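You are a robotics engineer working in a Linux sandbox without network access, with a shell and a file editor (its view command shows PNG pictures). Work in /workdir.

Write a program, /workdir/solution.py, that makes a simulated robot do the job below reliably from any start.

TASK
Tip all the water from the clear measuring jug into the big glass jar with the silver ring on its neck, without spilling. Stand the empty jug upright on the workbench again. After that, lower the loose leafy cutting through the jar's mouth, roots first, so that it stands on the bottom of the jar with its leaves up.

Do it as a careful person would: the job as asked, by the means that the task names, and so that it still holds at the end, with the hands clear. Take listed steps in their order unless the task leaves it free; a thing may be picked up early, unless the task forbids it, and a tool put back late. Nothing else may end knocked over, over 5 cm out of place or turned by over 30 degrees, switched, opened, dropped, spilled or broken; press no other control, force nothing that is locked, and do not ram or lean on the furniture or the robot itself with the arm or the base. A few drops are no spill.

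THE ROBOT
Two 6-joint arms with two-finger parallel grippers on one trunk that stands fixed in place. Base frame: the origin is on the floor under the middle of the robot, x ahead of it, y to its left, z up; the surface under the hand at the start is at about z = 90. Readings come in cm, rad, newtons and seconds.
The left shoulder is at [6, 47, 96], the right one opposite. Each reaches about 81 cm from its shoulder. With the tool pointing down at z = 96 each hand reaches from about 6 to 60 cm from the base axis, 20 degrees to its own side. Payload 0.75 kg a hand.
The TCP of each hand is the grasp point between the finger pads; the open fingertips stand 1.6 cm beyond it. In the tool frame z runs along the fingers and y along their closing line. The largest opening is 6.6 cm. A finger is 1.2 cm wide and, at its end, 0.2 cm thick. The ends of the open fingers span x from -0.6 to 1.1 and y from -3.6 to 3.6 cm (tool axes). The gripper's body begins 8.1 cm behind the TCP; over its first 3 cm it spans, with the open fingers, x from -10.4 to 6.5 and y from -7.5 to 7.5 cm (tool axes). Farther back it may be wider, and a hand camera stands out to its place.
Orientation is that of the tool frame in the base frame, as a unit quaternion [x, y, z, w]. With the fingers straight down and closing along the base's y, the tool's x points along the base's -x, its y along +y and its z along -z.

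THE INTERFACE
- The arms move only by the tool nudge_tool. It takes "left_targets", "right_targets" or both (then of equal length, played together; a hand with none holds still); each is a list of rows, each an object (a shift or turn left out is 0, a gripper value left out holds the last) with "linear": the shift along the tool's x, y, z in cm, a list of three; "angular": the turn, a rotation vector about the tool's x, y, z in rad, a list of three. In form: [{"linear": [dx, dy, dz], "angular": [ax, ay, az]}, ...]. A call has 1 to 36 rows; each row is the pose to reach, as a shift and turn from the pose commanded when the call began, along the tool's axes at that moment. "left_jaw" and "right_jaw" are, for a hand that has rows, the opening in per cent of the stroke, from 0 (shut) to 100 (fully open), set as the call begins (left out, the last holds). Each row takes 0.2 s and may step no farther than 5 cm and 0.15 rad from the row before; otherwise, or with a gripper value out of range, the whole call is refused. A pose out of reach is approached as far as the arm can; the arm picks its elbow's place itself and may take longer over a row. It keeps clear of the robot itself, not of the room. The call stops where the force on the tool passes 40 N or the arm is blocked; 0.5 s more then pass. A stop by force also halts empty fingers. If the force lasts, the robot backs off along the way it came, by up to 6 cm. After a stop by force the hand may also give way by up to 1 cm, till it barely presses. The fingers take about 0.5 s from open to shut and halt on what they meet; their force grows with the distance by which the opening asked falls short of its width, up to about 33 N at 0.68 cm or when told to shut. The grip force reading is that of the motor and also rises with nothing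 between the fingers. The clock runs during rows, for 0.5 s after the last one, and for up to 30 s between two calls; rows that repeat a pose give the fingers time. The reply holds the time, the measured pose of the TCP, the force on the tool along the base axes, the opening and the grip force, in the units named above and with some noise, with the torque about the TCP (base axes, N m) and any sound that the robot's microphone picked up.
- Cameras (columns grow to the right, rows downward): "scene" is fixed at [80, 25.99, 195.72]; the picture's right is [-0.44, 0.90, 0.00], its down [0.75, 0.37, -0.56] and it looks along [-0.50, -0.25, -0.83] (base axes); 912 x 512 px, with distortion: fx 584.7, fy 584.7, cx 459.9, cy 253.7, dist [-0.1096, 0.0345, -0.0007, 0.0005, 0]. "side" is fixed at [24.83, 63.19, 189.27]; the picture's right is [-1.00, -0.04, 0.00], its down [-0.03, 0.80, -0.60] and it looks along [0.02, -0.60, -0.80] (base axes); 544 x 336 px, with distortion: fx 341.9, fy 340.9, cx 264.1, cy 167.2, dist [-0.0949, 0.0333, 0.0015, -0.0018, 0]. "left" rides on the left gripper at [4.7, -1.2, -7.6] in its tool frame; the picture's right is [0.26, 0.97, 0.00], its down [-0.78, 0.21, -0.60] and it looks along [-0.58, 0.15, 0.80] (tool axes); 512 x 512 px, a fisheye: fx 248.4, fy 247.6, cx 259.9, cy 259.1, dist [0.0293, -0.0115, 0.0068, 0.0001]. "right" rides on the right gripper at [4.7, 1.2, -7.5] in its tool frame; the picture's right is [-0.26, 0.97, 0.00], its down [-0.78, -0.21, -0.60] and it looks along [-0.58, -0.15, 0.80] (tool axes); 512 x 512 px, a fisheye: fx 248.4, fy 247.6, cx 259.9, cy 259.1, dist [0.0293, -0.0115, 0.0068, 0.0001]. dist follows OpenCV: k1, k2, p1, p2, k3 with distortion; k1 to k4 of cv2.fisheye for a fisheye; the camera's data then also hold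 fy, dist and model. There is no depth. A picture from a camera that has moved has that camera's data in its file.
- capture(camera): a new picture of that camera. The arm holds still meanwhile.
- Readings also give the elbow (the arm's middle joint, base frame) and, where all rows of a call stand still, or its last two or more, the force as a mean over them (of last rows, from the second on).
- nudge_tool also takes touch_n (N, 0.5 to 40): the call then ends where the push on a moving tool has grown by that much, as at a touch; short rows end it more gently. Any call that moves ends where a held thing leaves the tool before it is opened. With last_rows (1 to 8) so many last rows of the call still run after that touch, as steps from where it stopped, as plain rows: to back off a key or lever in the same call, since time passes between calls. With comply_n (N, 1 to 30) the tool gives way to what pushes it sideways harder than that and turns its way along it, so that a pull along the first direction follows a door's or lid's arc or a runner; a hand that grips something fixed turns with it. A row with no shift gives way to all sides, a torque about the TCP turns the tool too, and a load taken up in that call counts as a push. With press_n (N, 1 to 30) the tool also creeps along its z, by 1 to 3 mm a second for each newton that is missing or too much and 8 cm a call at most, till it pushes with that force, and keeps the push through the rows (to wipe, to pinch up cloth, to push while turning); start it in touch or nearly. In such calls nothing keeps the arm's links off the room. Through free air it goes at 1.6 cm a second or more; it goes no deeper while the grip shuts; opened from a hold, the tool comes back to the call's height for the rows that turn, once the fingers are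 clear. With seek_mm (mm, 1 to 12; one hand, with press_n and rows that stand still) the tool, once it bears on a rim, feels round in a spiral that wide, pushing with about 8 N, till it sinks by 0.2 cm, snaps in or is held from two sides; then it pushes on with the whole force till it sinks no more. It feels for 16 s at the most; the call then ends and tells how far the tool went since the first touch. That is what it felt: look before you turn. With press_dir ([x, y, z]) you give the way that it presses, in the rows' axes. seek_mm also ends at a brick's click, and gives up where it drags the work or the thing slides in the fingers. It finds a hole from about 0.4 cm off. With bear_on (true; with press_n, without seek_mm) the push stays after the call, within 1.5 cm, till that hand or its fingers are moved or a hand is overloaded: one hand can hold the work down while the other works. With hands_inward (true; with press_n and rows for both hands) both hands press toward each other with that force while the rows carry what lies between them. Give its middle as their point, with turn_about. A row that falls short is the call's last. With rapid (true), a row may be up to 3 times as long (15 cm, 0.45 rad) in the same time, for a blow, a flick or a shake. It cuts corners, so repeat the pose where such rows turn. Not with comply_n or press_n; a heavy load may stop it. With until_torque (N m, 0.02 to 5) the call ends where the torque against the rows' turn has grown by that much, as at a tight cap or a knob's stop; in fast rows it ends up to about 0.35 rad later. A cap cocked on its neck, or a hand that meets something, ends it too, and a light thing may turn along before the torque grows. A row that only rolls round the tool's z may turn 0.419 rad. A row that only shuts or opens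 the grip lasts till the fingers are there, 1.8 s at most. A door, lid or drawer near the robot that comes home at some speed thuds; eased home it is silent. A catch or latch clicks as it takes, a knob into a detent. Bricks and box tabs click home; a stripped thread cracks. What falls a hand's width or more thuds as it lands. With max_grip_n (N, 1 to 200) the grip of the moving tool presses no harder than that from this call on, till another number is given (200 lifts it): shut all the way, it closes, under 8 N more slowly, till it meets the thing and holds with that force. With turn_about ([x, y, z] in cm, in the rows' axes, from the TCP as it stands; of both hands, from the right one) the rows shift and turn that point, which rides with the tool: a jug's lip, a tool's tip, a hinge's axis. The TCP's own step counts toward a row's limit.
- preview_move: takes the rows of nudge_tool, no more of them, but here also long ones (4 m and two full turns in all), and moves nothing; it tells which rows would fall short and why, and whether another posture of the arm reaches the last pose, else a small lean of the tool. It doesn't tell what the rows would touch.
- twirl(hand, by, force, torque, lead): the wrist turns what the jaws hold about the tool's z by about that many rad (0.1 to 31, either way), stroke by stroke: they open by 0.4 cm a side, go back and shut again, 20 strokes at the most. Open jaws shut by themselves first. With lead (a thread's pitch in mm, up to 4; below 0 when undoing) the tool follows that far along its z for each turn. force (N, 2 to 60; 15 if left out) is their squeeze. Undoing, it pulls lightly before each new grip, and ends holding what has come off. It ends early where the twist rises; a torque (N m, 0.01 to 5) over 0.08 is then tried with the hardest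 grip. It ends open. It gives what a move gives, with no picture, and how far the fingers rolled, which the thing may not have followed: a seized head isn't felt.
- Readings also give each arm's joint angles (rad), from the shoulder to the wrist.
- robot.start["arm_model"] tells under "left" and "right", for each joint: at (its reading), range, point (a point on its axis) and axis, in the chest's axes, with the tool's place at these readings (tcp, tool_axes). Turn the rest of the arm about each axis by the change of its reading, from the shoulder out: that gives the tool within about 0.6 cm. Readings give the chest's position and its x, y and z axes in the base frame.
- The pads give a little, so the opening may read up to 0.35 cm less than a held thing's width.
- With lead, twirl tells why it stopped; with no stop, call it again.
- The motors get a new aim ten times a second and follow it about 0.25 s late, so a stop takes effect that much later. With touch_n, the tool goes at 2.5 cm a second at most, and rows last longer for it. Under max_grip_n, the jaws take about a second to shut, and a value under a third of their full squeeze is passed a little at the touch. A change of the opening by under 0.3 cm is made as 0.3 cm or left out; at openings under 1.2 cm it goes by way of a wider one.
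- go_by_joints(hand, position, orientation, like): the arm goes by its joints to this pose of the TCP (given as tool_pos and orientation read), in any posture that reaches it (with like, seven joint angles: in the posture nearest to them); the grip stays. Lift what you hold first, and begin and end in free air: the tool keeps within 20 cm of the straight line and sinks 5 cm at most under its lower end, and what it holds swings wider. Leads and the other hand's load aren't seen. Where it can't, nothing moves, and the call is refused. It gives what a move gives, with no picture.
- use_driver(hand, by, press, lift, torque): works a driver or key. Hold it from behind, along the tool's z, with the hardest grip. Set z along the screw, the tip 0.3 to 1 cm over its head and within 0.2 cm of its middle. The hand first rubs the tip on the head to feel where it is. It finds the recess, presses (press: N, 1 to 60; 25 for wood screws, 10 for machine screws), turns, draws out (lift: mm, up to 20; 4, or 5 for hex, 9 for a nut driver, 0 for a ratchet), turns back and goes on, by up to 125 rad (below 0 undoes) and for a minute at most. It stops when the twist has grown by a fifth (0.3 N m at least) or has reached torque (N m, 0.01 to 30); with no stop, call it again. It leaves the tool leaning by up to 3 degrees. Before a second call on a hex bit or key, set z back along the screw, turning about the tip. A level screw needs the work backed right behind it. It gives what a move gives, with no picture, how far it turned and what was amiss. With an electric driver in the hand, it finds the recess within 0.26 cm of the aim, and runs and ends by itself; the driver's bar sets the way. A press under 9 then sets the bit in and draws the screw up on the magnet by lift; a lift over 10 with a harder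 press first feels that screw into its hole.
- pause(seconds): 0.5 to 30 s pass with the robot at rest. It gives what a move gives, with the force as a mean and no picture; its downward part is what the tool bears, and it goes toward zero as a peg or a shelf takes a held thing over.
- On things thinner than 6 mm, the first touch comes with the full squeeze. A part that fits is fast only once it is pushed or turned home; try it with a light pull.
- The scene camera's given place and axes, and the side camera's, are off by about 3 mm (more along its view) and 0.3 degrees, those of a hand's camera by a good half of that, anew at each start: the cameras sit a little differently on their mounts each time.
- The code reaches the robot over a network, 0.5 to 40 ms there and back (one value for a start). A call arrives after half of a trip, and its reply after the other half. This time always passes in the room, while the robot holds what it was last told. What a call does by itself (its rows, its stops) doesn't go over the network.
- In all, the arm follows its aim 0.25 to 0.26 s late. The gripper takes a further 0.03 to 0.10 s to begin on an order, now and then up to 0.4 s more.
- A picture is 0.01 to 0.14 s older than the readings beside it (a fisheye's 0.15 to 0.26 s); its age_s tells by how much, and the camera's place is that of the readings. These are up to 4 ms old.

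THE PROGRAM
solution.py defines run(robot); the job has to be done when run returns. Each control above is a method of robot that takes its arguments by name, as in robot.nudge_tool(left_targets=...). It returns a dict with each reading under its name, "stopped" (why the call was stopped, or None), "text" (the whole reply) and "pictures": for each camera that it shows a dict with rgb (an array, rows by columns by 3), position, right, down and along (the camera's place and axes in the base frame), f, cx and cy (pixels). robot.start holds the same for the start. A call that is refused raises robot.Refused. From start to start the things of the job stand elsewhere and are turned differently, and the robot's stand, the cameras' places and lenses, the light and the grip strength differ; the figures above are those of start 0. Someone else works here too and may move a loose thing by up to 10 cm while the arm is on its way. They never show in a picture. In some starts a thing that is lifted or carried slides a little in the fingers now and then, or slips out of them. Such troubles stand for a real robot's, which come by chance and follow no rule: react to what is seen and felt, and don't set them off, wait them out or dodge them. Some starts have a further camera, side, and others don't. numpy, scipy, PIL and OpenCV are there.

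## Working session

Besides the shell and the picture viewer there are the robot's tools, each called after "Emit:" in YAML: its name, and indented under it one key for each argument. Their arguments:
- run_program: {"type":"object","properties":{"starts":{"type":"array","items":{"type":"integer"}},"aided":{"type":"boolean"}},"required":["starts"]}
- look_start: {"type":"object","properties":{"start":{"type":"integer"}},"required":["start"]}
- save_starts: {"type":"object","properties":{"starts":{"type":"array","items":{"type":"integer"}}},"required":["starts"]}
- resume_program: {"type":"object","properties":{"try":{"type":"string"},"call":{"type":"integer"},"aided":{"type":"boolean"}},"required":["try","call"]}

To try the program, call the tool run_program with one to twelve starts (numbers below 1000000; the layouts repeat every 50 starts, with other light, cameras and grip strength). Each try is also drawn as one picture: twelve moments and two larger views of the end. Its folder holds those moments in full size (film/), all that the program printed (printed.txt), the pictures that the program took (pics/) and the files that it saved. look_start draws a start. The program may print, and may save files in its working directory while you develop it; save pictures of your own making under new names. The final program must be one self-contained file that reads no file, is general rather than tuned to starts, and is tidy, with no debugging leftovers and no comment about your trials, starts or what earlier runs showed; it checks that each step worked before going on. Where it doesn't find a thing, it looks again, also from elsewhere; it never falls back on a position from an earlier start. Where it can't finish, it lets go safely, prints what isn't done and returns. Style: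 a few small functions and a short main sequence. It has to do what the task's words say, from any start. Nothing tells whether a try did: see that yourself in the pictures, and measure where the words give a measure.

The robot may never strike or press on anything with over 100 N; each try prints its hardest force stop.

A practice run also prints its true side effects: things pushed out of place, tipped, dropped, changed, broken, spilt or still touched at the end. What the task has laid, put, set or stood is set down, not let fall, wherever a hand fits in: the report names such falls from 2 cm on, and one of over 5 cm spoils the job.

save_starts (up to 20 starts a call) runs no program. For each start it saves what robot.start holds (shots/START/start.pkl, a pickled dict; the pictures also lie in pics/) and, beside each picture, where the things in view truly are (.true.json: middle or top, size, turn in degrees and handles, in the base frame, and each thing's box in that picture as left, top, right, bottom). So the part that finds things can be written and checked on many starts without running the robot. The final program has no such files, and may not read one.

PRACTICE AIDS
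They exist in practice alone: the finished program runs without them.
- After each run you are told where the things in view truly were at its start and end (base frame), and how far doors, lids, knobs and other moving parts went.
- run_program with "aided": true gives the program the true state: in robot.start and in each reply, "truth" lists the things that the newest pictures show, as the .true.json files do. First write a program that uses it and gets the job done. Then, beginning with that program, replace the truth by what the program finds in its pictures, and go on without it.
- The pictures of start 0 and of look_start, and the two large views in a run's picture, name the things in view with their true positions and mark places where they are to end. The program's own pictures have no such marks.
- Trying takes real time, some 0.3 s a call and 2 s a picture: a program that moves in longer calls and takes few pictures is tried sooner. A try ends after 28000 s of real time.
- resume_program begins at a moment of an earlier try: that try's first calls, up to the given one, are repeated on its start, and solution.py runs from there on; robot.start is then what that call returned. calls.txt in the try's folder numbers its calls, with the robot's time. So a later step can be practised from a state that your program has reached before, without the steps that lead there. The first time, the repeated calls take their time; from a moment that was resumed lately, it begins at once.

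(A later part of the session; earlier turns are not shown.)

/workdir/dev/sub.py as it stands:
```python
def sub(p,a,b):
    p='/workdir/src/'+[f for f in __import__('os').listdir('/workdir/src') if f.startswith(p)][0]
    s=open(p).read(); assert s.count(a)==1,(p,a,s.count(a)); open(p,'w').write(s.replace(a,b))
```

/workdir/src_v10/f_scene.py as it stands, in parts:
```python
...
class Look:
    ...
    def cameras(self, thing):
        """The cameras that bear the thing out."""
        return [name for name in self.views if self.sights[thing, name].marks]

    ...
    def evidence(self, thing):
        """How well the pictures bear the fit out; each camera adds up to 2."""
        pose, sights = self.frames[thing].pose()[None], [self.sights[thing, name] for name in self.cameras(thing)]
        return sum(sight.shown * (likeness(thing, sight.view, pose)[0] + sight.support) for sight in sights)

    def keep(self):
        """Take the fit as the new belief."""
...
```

Emit:
run_program:
  starts: [150,152,153,155,157,158,160,162,165,168]
  aided: true

```text
start 150: the program ran to its end; ended at 215 s after 124 calls; force stops 0; side effects: none; picture: runs/041_start150/film.png
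truly, at the start (base frame, cm): measuring jug middle [28.3, 35.7, 97.2], turned 92.0 degrees; big mason jar middle [38.8, 9.8, 98.7], turned 108.0 degrees; workbench top top [58.5, -18.0, 90.0], turned -90.0 degrees; pothos cutting middle [30.7, -32.5, 103.9], turned 47.0 degrees; mason jar top [38.8, 9.8, 90.4], turned 108.0 degrees; bottle opener middle [35.5, 60.4, 90.6], turned -146.0 degrees; 4 mm heat-shrink tube middle [50.8, 57.6, 90.7], turned -90.0 degrees; 4 mm heat-shrink tube middle [51.0, 57.4, 90.4], turned -90.0 degrees; key ring middle [38.7, 62.5, 90.3], turned to -0.5 degrees (shut -5.0, open 150.0); 4 mm heat-shrink tube middle [51.0, 58.1, 90.7], turned -90.0 degrees; 4 mm heat-shrink tube middle [51.1, 58.5, 90.7], turned -90.0 degrees; 4 mm heat-shrink tube middle [51.0, 58.9, 90.7], turned -90.0 degrees; 4 mm heat-shrink tube middle [51.1, 59.3, 90.7], turned -90.0 degrees; 4 mm heat-shrink tube middle [51.0, 59.7, 90.7], turned -90.0 degrees; 9 mm heat-shrink tube middle [56.2, 57.9, 90.6], turned -90.0 degrees; 9 mm heat-shrink tube middle [56.1, 58.9, 90.6], turned -90.0 degrees
truly, at the end (base frame, cm): measuring jug middle [28.3, 35.7, 97.2], turned 92.0 degrees; big mason jar middle [38.8, 9.8, 98.7], turned 108.0 degrees; workbench top top [58.5, -18.0, 90.0], turned -90.0 degrees; pothos cutting middle [27.0, -14.2, 103.9], turned 39.0 degrees; mason jar top [38.8, 9.8, 90.4], turned 108.0 degrees; jar ring middle [38.8, 9.8, 106.6], turned 108.0 degrees
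truly, parts that move: key ring turns from -5 (shut) to 150 (open) degrees: -0.5 at the start, -0.5 to -0.5 on the way, -0.5 at the end; second drone motor turns from 0 (shut) to 360 (open) degrees: -0 at the start, -0 to -0 on the way, -0 at the end; second drone motor turns from 0 (shut) to 360 (open) degrees: -0 at the start, -0 to -0 on the way, -0 at the end; second drone motor turns from 0 (shut) to 360 (open) degrees: -0 at the start, -0 to -0 on the way, -0 at the end; second drone motor turns from 0 (shut) to 360 (open) degrees: -0 at the start, -0 to -0 on the way, -0 at the end; kitchen scale tare button slides from 0 (shut) to 2 (open) mm: -0 at the start, -0 to -0 on the way, -0 at the end

start 152: the program ran to its end; ended at 127 s after 72 calls; force stops 0; side effects: big cutting is still touched; picture: runs/041_start152/film.png
truly, at the start (base frame, cm): measuring jug middle [40.3, 26.0, 97.2], turned 155.0 degrees; big mason jar middle [35.1, 1.1, 98.7], turned 119.0 degrees; workbench top top [63.5, -23.0, 90.0], turned -90.0 degrees; pothos cutting middle [39.2, -17.2, 103.9], turned 134.0 degrees; mason jar top [35.1, 1.1, 90.4], turned 119.0 degrees; bottle opener middle [40.5, 55.4, 90.6], turned -146.0 degrees; key ring middle [43.7, 57.5, 90.3], turned to -0.5 degrees (shut -5.0, open 150.0); case clip middle [52.8, 57.1, 91.3], turned to -0.0 degrees (shut 0.0, open 90.0); pliers middle [56.4, -49.1, 90.8], turned -90.0 degrees; second drone motor middle [56.7, -31.2, 91.9], turned to -0.0 degrees (shut 0.0, open 360.0); 9 mm heat-shrink tube middle [61.2, 52.9, 90.6], turned -90.0 degrees; 9 mm heat-shrink tube middle [61.1, 53.9, 90.6], turned -90.0 degrees; 9 mm heat-shrink tube middle [61.1, 54.9, 90.6], turned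 -90.0 degrees; 9 mm heat-shrink tube middle [61.2, 55.9, 90.6], turned -90.0 degrees; 9 mm heat-shrink tube middle [61.2, 56.9, 90.6], turned -90.0 degrees; 9 mm heat-shrink tube middle [61.2, 57.9, 90.6], turned -90.0 degrees
truly, at the end (base frame, cm): measuring jug middle [40.3, 26.0, 97.2], turned 155.0 degrees; big mason jar middle [35.1, 1.1, 98.7], turned 119.0 degrees; workbench top top [63.5, -23.0, 90.0], turned -90.0 degrees; pothos cutting middle [25.3, 5.8, 85.7], turned -145.0 degrees; mason jar top [35.1, 1.1, 90.4], turned 119.0 degrees; jar ring middle [35.1, 1.1, 106.6], turned 119.0 degrees
truly, parts that move: key ring turns from -5 (shut) to 150 (open) degrees: -0.5 at the start, -0.5 to -0.5 on the way, -0.5 at the end; case clip turns from 0 (shut) to 90 (open) degrees: -0 at the start, -0 to -0 on the way, -0 at the end; second drone motor turns from 0 (shut) to 360 (open) degrees: -0 at the start, -0 to -0 on the way, -0 at the end; second drone motor turns from 0 (shut) to 360 (open) degrees: -0 at the start, -0 to -0 on the way, -0 at the end; second drone motor turns from 0 (shut) to 360 (open) degrees: -0 at the start, -0 to -0 on the way, -0 at the end

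start 153: the program ran to its end; ended at 128 s after 72 calls; force stops 0; side effects: none; picture: runs/041_start153/film.png
truly, at the start (base frame, cm): measuring jug middle [30.6, 19.7, 97.2], turned -82.0 degrees; big mason jar middle [40.7, -2.7, 98.7], turned -111.0 degrees; workbench top top [58.5, -23.0, 90.0], turned -90.0 degrees; pothos cutting middle [33.5, -18.7, 103.9], turned -19.0 degrees; mason jar top [40.7, -2.7, 90.4], turned -111.0 degrees; bottle opener middle [35.5, 55.4, 90.6], turned -146.0 degrees; key ring middle [38.7, 57.5, 90.3], turned to -0.5 degrees (shut -5.0, open 150.0); case clip middle [47.8, 57.1, 91.3], turned to -0.0 degrees (shut 0.0, open 90.0); pliers middle [51.4, -49.1, 90.8], turned -90.0 degrees; second drone motor middle [51.7, -31.2, 91.9], turned to -0.0 degrees (shut 0.0, open 360.0); 9 mm heat-shrink tube middle [56.2, 52.9, 90.6], turned -90.0 degrees; 9 mm heat-shrink tube middle [56.1, 53.9, 90.6], turned -90.0 degrees; 9 mm heat-shrink tube middle [56.1, 54.9, 90.6], turned -90.0 degrees; 9 mm heat-shrink tube middle [56.2, 55.9, 90.6], turned -90.0 degrees; 9 mm heat-shrink tube middle [56.2, 56.9, 90.6], turned -90.0 degrees; 9 mm heat-shrink tube middle [56.2, 57.9, 90.6], turned -90.0 degrees
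truly, at the end (base frame, cm): measuring jug middle [30.6, 19.7, 97.2], turned -82.0 degrees; big mason jar middle [40.7, -2.7, 98.7], turned -111.0 degrees; workbench top top [58.5, -23.0, 90.0], turned -90.0 degrees; pothos cutting middle [37.5, -18.6, 103.9], turned -16.0 degrees; mason jar top [40.7, -2.7, 90.4], turned -111.0 degrees; jar ring middle [40.7, -2.7, 106.6], turned -111.0 degrees
truly, parts that move: key ring turns from -5 (shut) to 150 (open) degrees: -0.5 at the start, -0.5 to -0.5 on the way, -0.5 at the end; case clip turns from 0 (shut) to 90 (open) degrees: -0 at the start, -0 to -0 on the way, -0 at the end; second drone motor turns from 0 (shut) to 360 (open) degrees: -0 at the start, -0 to -0 on the way, -0 at the end; second drone motor turns from 0 (shut) to 360 (open) degrees: -0 at the start, -0 to -0 on the way, -0 at the end; second drone motor turns from 0 (shut) to 360 (open) degrees: -0 at the start, -0 to -0 on the way, -0 at the end; second drone motor turns from 0 (shut) to 360 (open) degrees: -0 at the start, -0 to -0 on the way, -0 at the end; second drone motor turns from 0 (shut) to 360 (open) degrees: -0 at the start, -0 to -0 on the way, -0 at the end; kitchen scale tare button slides from 0 (shut) to 2 (open) mm: -0 at the start, -0 to -0 on the way, -0 at the end

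start 155: the program ran to its end; ended at 127 s after 70 calls; force stops 0; side effects: none; picture: runs/041_start155/film.png
truly, at the start (base frame, cm): measuring jug middle [37.0, 26.3, 97.2], turned 170.0 degrees; big mason jar middle [31.6, 1.7, 98.7], turned 30.0 degrees; workbench top top [58.5, -23.0, 90.0], turned -90.0 degrees; pothos cutting middle [29.4, -25.8, 103.9], turned 139.0 degrees; mason jar top [31.6, 1.7, 90.4], turned 30.0 degrees; bottle opener middle [35.5, 55.4, 90.6], turned -146.0 degrees; key ring middle [38.7, 57.5, 90.3], turned to -0.5 degrees (shut -5.0, open 150.0); case clip middle [47.8, 57.1, 91.3], turned to -0.0 degrees (shut 0.0, open 90.0); pliers middle [51.4, -49.1, 90.8], turned -90.0 degrees; second drone motor middle [51.7, -31.2, 91.9], turned to -0.0 degrees (shut 0.0, open 360.0); 9 mm heat-shrink tube middle [56.2, 52.9, 90.6], turned -90.0 degrees; 9 mm heat-shrink tube middle [56.1, 53.9, 90.6], turned -90.0 degrees; 9 mm heat-shrink tube middle [56.1, 54.9, 90.6], turned -90.0 degrees; 9 mm heat-shrink tube middle [56.2, 55.9, 90.6], turned -90.0 degrees; 9 mm heat-shrink tube middle [56.2, 56.9, 90.6], turned -90.0 degrees; 9 mm heat-shrink tube middle [56.2, 57.9, 90.6], turned -90.0 degrees
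truly, at the end (base frame, cm): measuring jug middle [37.0, 26.3, 97.2], turned 170.0 degrees; big mason jar middle [31.6, 1.7, 98.7], turned 30.0 degrees; workbench top top [58.5, -23.0, 90.0], turned -90.0 degrees; pothos cutting middle [32.0, -12.5, 103.9], turned 155.0 degrees; mason jar top [31.6, 1.7, 90.4], turned 30.0 degrees; jar ring middle [31.6, 1.7, 106.6], turned 30.0 degrees
truly, parts that move: key ring turns from -5 (shut) to 150 (open) degrees: -0.5 at the start, -0.5 to -0.5 on the way, -0.5 at the end; case clip turns from 0 (shut) to 90 (open) degrees: -0 at the start, -0 to -0 on the way, -0 at the end; second drone motor turns from 0 (shut) to 360 (open) degrees: -0 at the start, -0 to -0 on the way, -0 at the end; second drone motor turns from 0 (shut) to 360 (open) degrees: -0 at the start, -0 to -0 on the way, -0 at the end; second drone motor turns from 0 (shut) to 360 (open) degrees: -0 at the start, -0 to -0 on the way, -0 at the end; kitchen scale tare button slides from 0 (shut) to 2 (open) mm: -0 at the start, -0 to -0 on the way, -0 at the end

start 157: the program ran to its end; ended at 127 s after 71 calls; force stops 0; side effects: none; picture: runs/041_start157/film.png
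truly, at the start (base frame, cm): measuring jug middle [33.7, 24.4, 97.2], turned -178.0 degrees; big mason jar middle [43.3, 2.6, 98.7], turned 167.0 degrees; workbench top top [58.5, -23.0, 90.0], turned -90.0 degrees; pothos cutting middle [34.2, -35.6, 103.9], turned 67.0 degrees; mason jar top [43.3, 2.6, 90.4], turned 167.0 degrees; bottle opener middle [35.5, 55.4, 90.6], turned -146.0 degrees; key ring middle [38.7, 57.5, 90.3], turned to -0.5 degrees (shut -5.0, open 150.0); case clip middle [47.8, 57.1, 91.3], turned to -0.0 degrees (shut 0.0, open 90.0); pliers middle [51.4, -49.1, 90.8], turned -90.0 degrees; 4 mm heat-shrink tube middle [51.0, 54.7, 90.7], turned -90.0 degrees; 4 mm heat-shrink tube middle [50.7, 57.6, 90.7], turned -89.0 degrees; 4 mm heat-shrink tube middle [50.9, 59.3, 90.7], turned -90.0 degrees; 4 mm heat-shrink tube middle [51.2, 59.8, 90.7], turned -90.0 degrees; second drone motor middle [51.7, -31.2, 91.9], turned to -0.0 degrees (shut 0.0, open 360.0); 9 mm heat-shrink tube middle [56.2, 52.9, 90.6], turned -90.0 degrees; 9 mm heat-shrink tube middle [56.1, 53.9, 90.6], turned -90.0 degrees
truly, at the end (base frame, cm): measuring jug middle [33.7, 24.4, 97.2], turned -178.0 degrees; big mason jar middle [43.3, 2.6, 98.7], turned 167.0 degrees; workbench top top [58.5, -23.0, 90.0], turned -90.0 degrees; pothos cutting middle [28.5, -32.9, 103.9], turned 43.0 degrees; mason jar top [43.3, 2.6, 90.4], turned 167.0 degrees; jar ring middle [43.3, 2.6, 106.6], turned 167.0 degrees
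truly, parts that move: key ring turns from -5 (shut) to 150 (open) degrees: -0.5 at the start, -0.5 to -0.5 on the way, -0.5 at the end; case clip turns from 0 (shut) to 90 (open) degrees: -0 at the start, -0 to -0 on the way, -0 at the end; second drone motor turns from 0 (shut) to 360 (open) degrees: -0 at the start, -0 to -0 on the way, -0 at the end; second drone motor turns from 0 (shut) to 360 (open) degrees: -0 at the start, -0 to -0 on the way, -0 at the end; second drone motor turns from 0 (shut) to 360 (open) degrees: -0 at the start, -0 to -0 on the way, -0 at the end; second drone motor turns from 0 (shut) to 360 (open) degrees: -0 at the start, -0 to -0 on the way, -0 at the end; kitchen scale tare button slides from 0 (shut) to 2 (open) mm: -0 at the start, -0 to -0 on the way, -0 at the end

start 158: the program ran to its end; ended at 125 s after 69 calls; force stops 0; side effects: none; picture: runs/041_start158/film.png
truly, at the start (base frame, cm): measuring jug middle [32.1, 33.5, 97.2], turned -158.0 degrees; big mason jar middle [28.5, -8.6, 98.7], turned -115.0 degrees; workbench top top [58.5, -18.0, 90.0], turned -90.0 degrees; pothos cutting middle [33.1, -26.1, 103.9], turned 77.0 degrees; mason jar top [28.5, -8.6, 90.4], turned -115.0 degrees; bottle opener middle [35.5, 60.4, 90.6], turned -146.0 degrees; pliers middle [51.4, -44.1, 90.8], turned -90.0 degrees; case clip middle [47.8, 62.1, 91.3], turned to -0.0 degrees (shut 0.0, open 90.0); kitchen scale tare button middle [53.9, 31.5, 91.9], slid to -0.0 (shut 0.0, open 0.2); sponge middle [58.0, -53.5, 91.6]; 9 mm heat-shrink tube middle [56.2, 57.9, 90.6], turned -90.0 degrees; 9 mm heat-shrink tube middle [56.1, 58.9, 90.6], turned -90.0 degrees; second drone motor middle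 [51.7, -26.2, 91.9], turned to -0.0 degrees (shut 0.0, open 360.0); 9 mm heat-shrink tube middle [56.1, 59.9, 90.6], turned -90.0 degrees; 9 mm heat-shrink tube middle [56.2, 60.9, 90.6], turned -90.0 degrees; 9 mm heat-shrink tube middle [56.2, 61.9, 90.6], turned -90.0 degrees
truly, at the end (base frame, cm): measuring jug middle [32.1, 33.5, 97.2], turned -158.0 degrees; big mason jar middle [28.5, -8.6, 98.7], turned -115.0 degrees; workbench top top [58.5, -18.0, 90.0], turned -90.0 degrees; pothos cutting middle [36.8, -36.7, 93.6], turned 26.0 degrees; mason jar top [28.5, -8.6, 90.4], turned -115.0 degrees; jar ring middle [28.5, -8.6, 106.6], turned -115.0 degrees
truly, parts that move: case clip turns from 0 (shut) to 90 (open) degrees: -0 at the start, -0 to -0 on the way, -0 at the end; kitchen scale tare button slides from 0 (shut) to 2 (open) mm: -0 at the start, -0 to -0 on the way, -0 at the end; second drone motor turns from 0 (shut) to 360 (open) degrees: -0 at the start, -0 to -0 on the way, -0 at the end; second drone motor turns from 0 (shut) to 360 (open) degrees: -0 at the start, -0 to -0 on the way, -0 at the end; second drone motor turns from 0 (shut) to 360 (open) degrees: -0 at the start, -0 to -0 on the way, -0 at the end; second drone motor turns from 0 (shut) to 360 (open) degrees: -0 at the start, -0 to -0 on the way, -0 at the end; second drone motor turns from 0 (shut) to 360 (open) degrees: -0 at the start, -0 to -0 on the way, -0 at the end

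start 160: the program ran to its end; ended at 126 s after 71 calls; force stops 0; side effects: none; picture: runs/041_start160/film.png
truly, at the start (base frame, cm): measuring jug middle [47.8, 29.0, 97.2], turned -128.0 degrees; big mason jar middle [39.8, 5.3, 98.7], turned 172.0 degrees; workbench top top [68.5, -18.0, 90.0], turned -90.0 degrees; pothos cutting middle [39.6, -33.4, 103.9], turned 103.0 degrees; mason jar top [39.8, 5.3, 90.4], turned 172.0 degrees; bottle opener middle [45.5, 60.4, 90.6], turned -146.0 degrees; case clip middle [57.8, 62.1, 91.3], turned to -0.0 degrees (shut 0.0, open 90.0); pliers middle [61.4, -44.1, 90.8], turned -90.0 degrees; jar ring middle [39.8, 5.3, 106.6], turned 172.0 degrees; kitchen scale tare button middle [63.9, 31.5, 91.9], slid to -0.0 (shut 0.0, open 0.2); second drone motor middle [61.7, -26.2, 91.9], turned to -0.0 degrees (shut 0.0, open 360.0)
truly, at the end (base frame, cm): measuring jug middle [47.8, 29.0, 97.2], turned -128.0 degrees; big mason jar middle [39.8, 5.3, 98.7], turned 172.0 degrees; workbench top top [68.5, -18.0, 90.0], turned -90.0 degrees; pothos cutting middle [42.0, -20.3, 103.9], turned 131.0 degrees; mason jar top [39.8, 5.3, 90.4], turned 172.0 degrees; jar ring middle [39.8, 5.3, 106.6], turned 172.0 degrees
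truly, parts that move: case clip turns from 0 (shut) to 90 (open) degrees: -0 at the start, -0 to -0 on the way, -0 at the end; kitchen scale tare button slides from 0 (shut) to 2 (open) mm: -0 at the start, -0 to -0 on the way, -0 at the end; second drone motor turns from 0 (shut) to 360 (open) degrees: -0 at the start, -0 to -0 on the way, -0 at the end; second drone motor turns from 0 (shut) to 360 (open) degrees: -0 at the start, -0 to -0 on the way, -0 at the end; second drone motor turns from 0 (shut) to 360 (open) degrees: -0 at the start, -0 to -0 on the way, -0 at the end

start 162: the program ran to its end; ended at 124 s after 70 calls; force stops 0; side effects: none; picture: runs/041_start162/film.png
truly, at the start (base frame, cm): measuring jug middle [42.5, 22.6, 97.2], turned 180.0 degrees; big mason jar middle [44.3, -1.6, 98.7], turned 67.0 degrees; workbench top top [63.5, -23.0, 90.0], turned -90.0 degrees; pothos cutting middle [35.8, -22.3, 103.9], turned -53.0 degrees; mason jar top [44.3, -1.6, 90.4], turned 67.0 degrees; bottle opener middle [40.5, 55.4, 90.6], turned -146.0 degrees; case clip middle [52.8, 57.1, 91.3], turned to -0.0 degrees (shut 0.0, open 90.0); pliers middle [56.4, -49.1, 90.8], turned -90.0 degrees; second drone motor middle [56.7, -31.2, 91.9], turned to -0.0 degrees (shut 0.0, open 360.0); 9 mm heat-shrink tube middle [61.2, 52.9, 90.6], turned -90.0 degrees; 9 mm heat-shrink tube middle [61.1, 53.9, 90.6], turned -90.0 degrees; 9 mm heat-shrink tube middle [61.1, 54.9, 90.6], turned -90.0 degrees; 9 mm heat-shrink tube middle [61.2, 55.9, 90.6], turned -90.0 degrees; 9 mm heat-shrink tube middle [61.2, 56.9, 90.6], turned -90.0 degrees; 9 mm heat-shrink tube middle [61.2, 57.9, 90.6], turned -90.0 degrees; 9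 mm heat-shrink tube middle [61.1, 59.6, 90.6], turned -90.0 degrees
truly, at the end (base frame, cm): measuring jug middle [42.5, 22.6, 97.2], turned 180.0 degrees; big mason jar middle [44.3, -1.6, 98.7], turned 67.0 degrees; workbench top top [63.5, -23.0, 90.0], turned -90.0 degrees; pothos cutting middle [38.6, -19.7, 103.9], turned -56.0 degrees; mason jar top [44.3, -1.6, 90.4], turned 67.0 degrees; jar ring middle [44.3, -1.6, 106.6], turned 67.0 degrees
truly, parts that move: case clip turns from 0 (shut) to 90 (open) degrees: -0 at the start, -0 to -0 on the way, -0 at the end; second drone motor turns from 0 (shut) to 360 (open) degrees: -0 at the start, -0 to -0 on the way, -0 at the end; second drone motor turns from 0 (shut) to 360 (open) degrees: -0 at the start, -0 to -0 on the way, -0 at the end; second drone motor turns from 0 (shut) to 360 (open) degrees: -0 at the start, -0 to -0 on the way, -0 at the end; second drone motor turns from 0 (shut) to 360 (open) degrees: -0 at the start, -0 to -0 on the way, -0 at the end; second drone motor turns from 0 (shut) to 360 (open) degrees: -0 at the start, -0 to -0 on the way, -0 at the end

start 165: the program ran to its end; ended at 126 s after 71 calls; force stops 0; side effects: none; picture: runs/041_start165/film.png
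truly, at the start (base frame, cm): measuring jug middle [40.6, 24.0, 97.2], turned 14.0 degrees; big mason jar middle [39.3, 2.3, 98.7], turned 54.0 degrees; workbench top top [68.5, -18.0, 90.0], turned -90.0 degrees; pothos cutting middle [44.9, -11.9, 103.9], turned -179.0 degrees; mason jar top [39.3, 2.3, 90.4], turned 54.0 degrees; bottle opener middle [45.5, 60.4, 90.6], turned -146.0 degrees; pliers middle [61.4, -44.1, 90.8], turned -90.0 degrees; case clip middle [57.8, 62.1, 91.3], turned to -0.0 degrees (shut 0.0, open 90.0); 4 mm heat-shrink tube middle [60.8, 57.6, 90.7], turned -90.0 degrees; 4 mm heat-shrink tube middle [61.0, 58.1, 90.7], turned -90.0 degrees; 4 mm heat-shrink tube middle [61.1, 58.5, 90.7], turned -90.0 degrees; 4 mm heat-shrink tube middle [61.0, 58.9, 90.7], turned -90.0 degrees; 4 mm heat-shrink tube middle [61.1, 59.3, 90.7], turned -90.0 degrees; 4 mm heat-shrink tube middle [61.0, 59.7, 90.7], turned -90.0 degrees; 4 mm heat-shrink tube middle [60.9, 60.1, 90.7], turned -89.0 degrees; 4 mm heat-shrink tube middle [60.8, 60.5, 90.7], turned -90.0 degrees
truly, at the end (base frame, cm): measuring jug middle [40.6, 24.0, 97.2], turned 14.0 degrees; big mason jar middle [39.3, 2.3, 98.7], turned 54.0 degrees; workbench top top [68.5, -18.0, 90.0], turned -90.0 degrees; pothos cutting middle [37.3, -2.6, 103.9], turned -88.0 degrees; mason jar top [39.3, 2.3, 90.4], turned 54.0 degrees; jar ring middle [39.3, 2.3, 106.6], turned 54.0 degrees
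truly, parts that move: case clip turns from 0 (shut) to 90 (open) degrees: -0 at the start, -0 to -0 on the way, -0 at the end; second drone motor turns from 0 (shut) to 360 (open) degrees: -0 at the start, -0 to -0 on the way, -0 at the end; second drone motor turns from 0 (shut) to 360 (open) degrees: -0 at the start, -0 to -0 on the way, -0 at the end; second drone motor turns from 0 (shut) to 360 (open) degrees: -0 at the start, -0 to -0 on the way, -0 at the end

start 168: the program ran to its end; ended at 121 s after 69 calls; force stops 0; side effects: none; picture: runs/041_start168/film.png
truly, at the start (base frame, cm): measuring jug middle [42.4, 29.6, 97.2], turned 80.0 degrees; big mason jar middle [31.1, 5.2, 98.7], turned 48.0 degrees; workbench top top [58.5, -18.0, 90.0], turned -90.0 degrees; pothos cutting middle [35.0, -17.5, 103.9], turned -119.0 degrees; mason jar top [31.1, 5.2, 90.4], turned 48.0 degrees; bottle opener middle [35.5, 60.4, 90.6], turned -146.0 degrees; key ring middle [38.7, 62.5, 90.3], turned to -0.5 degrees (shut -5.0, open 150.0); pliers middle [51.4, -44.1, 90.8], turned -90.0 degrees; case clip middle [47.8, 62.1, 91.3], turned to -0.0 degrees (shut 0.0, open 90.0); kitchen scale tare button middle [53.9, 31.5, 91.9], slid to -0.0 (shut 0.0, open 0.2); sponge middle [58.0, -53.5, 91.6]; 9 mm heat-shrink tube middle [56.2, 57.9, 90.6], turned -90.0 degrees; 9 mm heat-shrink tube middle [56.1, 58.9, 90.6], turned -90.0 degrees; second drone motor middle [51.7, -26.2, 91.9], turned to -0.0 degrees (shut 0.0, open 360.0); 9 mm heat-shrink tube middle [56.1, 59.9, 90.6], turned -90.0 degrees; 9 mm heat-shrink tube middle [56.2, 60.9, 90.6], turned -90.0 degrees
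truly, at the end (base frame, cm): measuring jug middle [42.4, 29.6, 97.2], turned 80.0 degrees; big mason jar middle [31.1, 5.2, 98.7], turned 48.0 degrees; workbench top top [58.5, -18.0, 90.0], turned -90.0 degrees; pothos cutting middle [28.6, -10.9, 103.9], turned -90.0 degrees; mason jar top [31.1, 5.2, 90.4], turned 48.0 degrees; jar ring middle [31.1, 5.2, 106.6], turned 48.0 degrees
truly, parts that move: key ring turns from -5 (shut) to 150 (open) degrees: -0.5 at the start, -0.5 to -0.5 on the way, -0.5 at the end; case clip turns from 0 (shut) to 90 (open) degrees: -0 at the start, -0 to -0 on the way, -0 at the end; kitchen scale tare button slides from 0 (shut) to 2 (open) mm: -0 at the start, -0 to -0 on the way, -0 at the end; second drone motor turns from 0 (shut) to 360 (open) degrees: -0 at the start, -0 to -0 on the way, -0 at the end; second drone motor turns from 0 (shut) to 360 (open) degrees: -0 at the start, -0 to -0 on the way, -0 at the end; second drone motor turns from 0 (shut) to 360 (open) degrees: -0 at the start, -0 to -0 on the way, -0 at the end; second drone motor turns from 0 (shut) to 360 (open) degrees: -0 at the start, -0 to -0 on the way, -0 at the end; second drone motor turns from 0 (shut) to 360 (open) degrees: -0 at the start, -0 to -0 on the way, -0 at the end
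```

```bash
cd /workdir && grep -h "DROP\|^end" runs/041*/log.txt | cut -c1-170 | awk '!s[$0]++' | grep -v "^end [0-9]"; grep -n "plain" src/*.py; grep -h "cut/[rl]" runs/0[34]*/log.txt | grep "tilt" | python -c "
import sys,re,numpy as np
v=[max(float(x) for x in re.findall(r'cut/[rl]:(-?[\d.]+)',l)) for l in sys.stdin]
print(len(v),np.sort(v)[:12])"; grep -h "survey jar/" runs/0[34]*/log.txt | python -c "
import sys,re,numpy as np
v=[max(float(x) for x in re.findall(r'jar/\w:(-?[\d.]+)',l)) for l in sys.stdin]
print(len(v),np.sort(v)[:12])"
```

```text
  !! DROP at [ 29.4  -10.73  96.26] 54.910367126693444 jar [38.9   9.69]
end [([28.3, 35.7, 97.2], 92.0, 0), ([38.8, 9.8, 98.7], 108.0, 0), ([27.0, -14.2, 103.9], 39.0, 0)]
  !! DROP at [ 34.57 -12.01 103.2 ] 152.6169096553141 jar [34.98  0.68]
end [([40.3, 26.0, 97.2], 155.0, 0), ([35.1, 1.1, 98.7], 119.0, 0), ([25.3, 5.8, 85.7], -145.0, 111)]
  !! DROP at [ 39.02 -11.65 108.98] -50.81259384798161 jar [40.86 -3.14]
end [([30.6, 19.7, 97.2], -82.0, 0), ([40.7, -2.7, 98.7], -111.0, 0), ([37.5, -18.6, 103.9], -16.0, 0)]
  !! DROP at [ 27.64 -13.1   98.54] 162.59926566811953 jar [31.75  1.57]
end [([37.0, 26.3, 97.2], 170.0, 0), ([31.6, 1.7, 98.7], 30.0, 0), ([32.0, -12.5, 103.9], 155.0, 0)]
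  !! DROP at [ 34.39 -28.58  95.89] 77.91968606274865 jar [43.49  2.84]
end [([33.7, 24.4, 97.2], -178.0, 0), ([43.3, 2.6, 98.7], 167.0, 0), ([28.5, -32.9, 103.9], 43.0, 0)]
  !! DROP at [ 30.67 -18.42 109.78] 92.57874794325926 jar [28.89 -8.67]
end [([32.1, 33.5, 97.2], -158.0, 0), ([28.5, -8.6, 98.7], -115.0, 0), ([36.8, -36.7, 93.6], 26.0, 93)]
  !! DROP at [ 37.13 -18.37  96.63] 127.47855924709258 jar [39.67  5.18]
end [([47.8, 29.0, 97.2], -128.0, 0), ([39.8, 5.3, 98.7], 172.0, 0), ([42.0, -20.3, 103.9], 131.0, 0)]
  !! DROP at [ 40.14 -16.84  96.16] -68.68726879737126 jar [44.72 -1.18]
end [([42.5, 22.6, 97.2], 180.0, 0), ([44.3, -1.6, 98.7], 67.0, 0), ([38.6, -19.7, 103.9], -56.0, 0)]
  !! DROP at [ 39.97  -7.14 110.7 ] -170.8871497847791 jar [39.47  1.74]
end [([40.6, 24.0, 97.2], 14.0, 0), ([39.3, 2.3, 98.7], 54.0, 0), ([37.3, -2.6, 103.9], -88.0, 0)]
  !! DROP at [ 33.27 -16.49  96.37] -118.78734420914246 jar [31.26  5.34]
end [([42.4, 29.6, 97.2], 80.0, 0), ([31.1, 5.2, 98.7], 48.0, 0), ([28.6, -10.9, 103.9], -90.0, 0)]
src/b_things.py:36:    `plain` is the least support that a right fit has in the picture of the hand that holds it.
src/b_things.py:40:    def __init__(self, name, lines, core, patches, balls, yaws, outline=None, play=None, plain=0.7, heavy=False):
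src/b_things.py:42:        self.outline, self.play, self.plain, self.heavy = outline or (lambda eye: lines), np.array(play), plain, heavy
src/b_things.py:103:            ALL_YAWS, jug_outline, play=[0.2, 0.3, 0.3] + [3 * DEG] * 3, plain=0.42, heavy=True)
src/c_vision.py:80:        """How a band of that half width stands out from both its sides, or an edge of none; 1 is a plain line."""
src/f_scene.py:51:                or (holder and self.sights[thing, holder.side].support < thing.plain))
449 [0.13 0.35 0.82 0.86 0.87 0.88 0.89 0.89 0.89 0.9  0.9  0.91]
303 [0.92 0.96 0.97 0.97 0.97 0.97 0.97 0.97 0.97 0.98 0.98 0.98]
```

```bash
cd /workdir && python - <<'E'
import sys; sys.path.insert(0,'dev')
from sub import sub
sub('b','''`plain` is the least support that a right fit has in the picture of the hand that holds it.''','''`plain` is the least support that a right fit has in its clearest picture, and in that of a hand that holds it.''')
sub('b','plain=0.7,','plain=0.8,')
sub('f','''        return len(best.cameras(thing)) > 1 and best.evidence(thing) > max(least, 1.2) and best.keep()
''','''        plain = any(best.sights[thing, name].support > thing.plain for name in pictures)
        return plain and len(best.cameras(thing)) > 1 and best.evidence(thing) > max(least, 1.2) and best.keep()

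''')
E
tail -c 300 src/f_scene.py | cat -A | tail -5; head -3 src/g_plan*.py; ./mk.sh 0 plant_drop; awk 'length>120' src/*.py; grep -n -B4 "^# -----" solution.py | grep -v '^--$' | cut -c1-60
```

```text
ook(self, pictures, things, guess) for guess in guesses), key=lambda look: look.evidence(thing))$
        plain = any(best.sights[thing, name].support > thing.plain for name in pictures)$
        return plain and len(best.cameras(thing)) > 1 and best.evidence(thing) > max(least, 1.2) and best.keep()$
$
# ---------------------------------------------------------------- planning

APPROACH, LIFT, HOVER = 7.0, 6.0, 2.5
1361 solution.py
21-class Trouble(Exception):
22-    """A step could not be done."""
23-
24-
25:# -------------------------------------------------------
78-    """Every combination of the values, as one flat array
79-    return [a.ravel() for a in np.meshgrid(*axes, indexin
80-
81-
82:# -------------------------------------------------------
197-                 (LEAVES[0], 2.0), (LEAVES[1], 2.9)],
198-                ALL_YAWS, play=[0.25, 0.25, 0.9, 3 * DEG
199-
200-
201:# ------------------------------------------------------
410-            for frame, step in zip(frames, np.linalg.sol
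411-                frame.error = frame.error + step
412-
413-
414:# ------------------------------------------------------
493-               - 2 * balls[..., :3] @ np.swapaxes(others
494-    return np.min(np.sqrt(np.maximum(squares, 0)) - ball
495-
496-
497:# ------------------------------------------------------
591-    def jaws(self, opening):
592-        self.send(np.array([self.command] * 6), **{self.
593-
594-
595:# ------------------------------------------------------
717-        best = max((Look(self, pictures, things, guess) 
718-        plain = any(best.sights[thing, name].support > t
719-        return plain and len(best.cameras(thing)) > 1 an
720-
721:# ------------------------------------------------------
920-            best = score, joints[i]
921-    return best[1]
922-
923-
924:# ------------------------------------------------------
```

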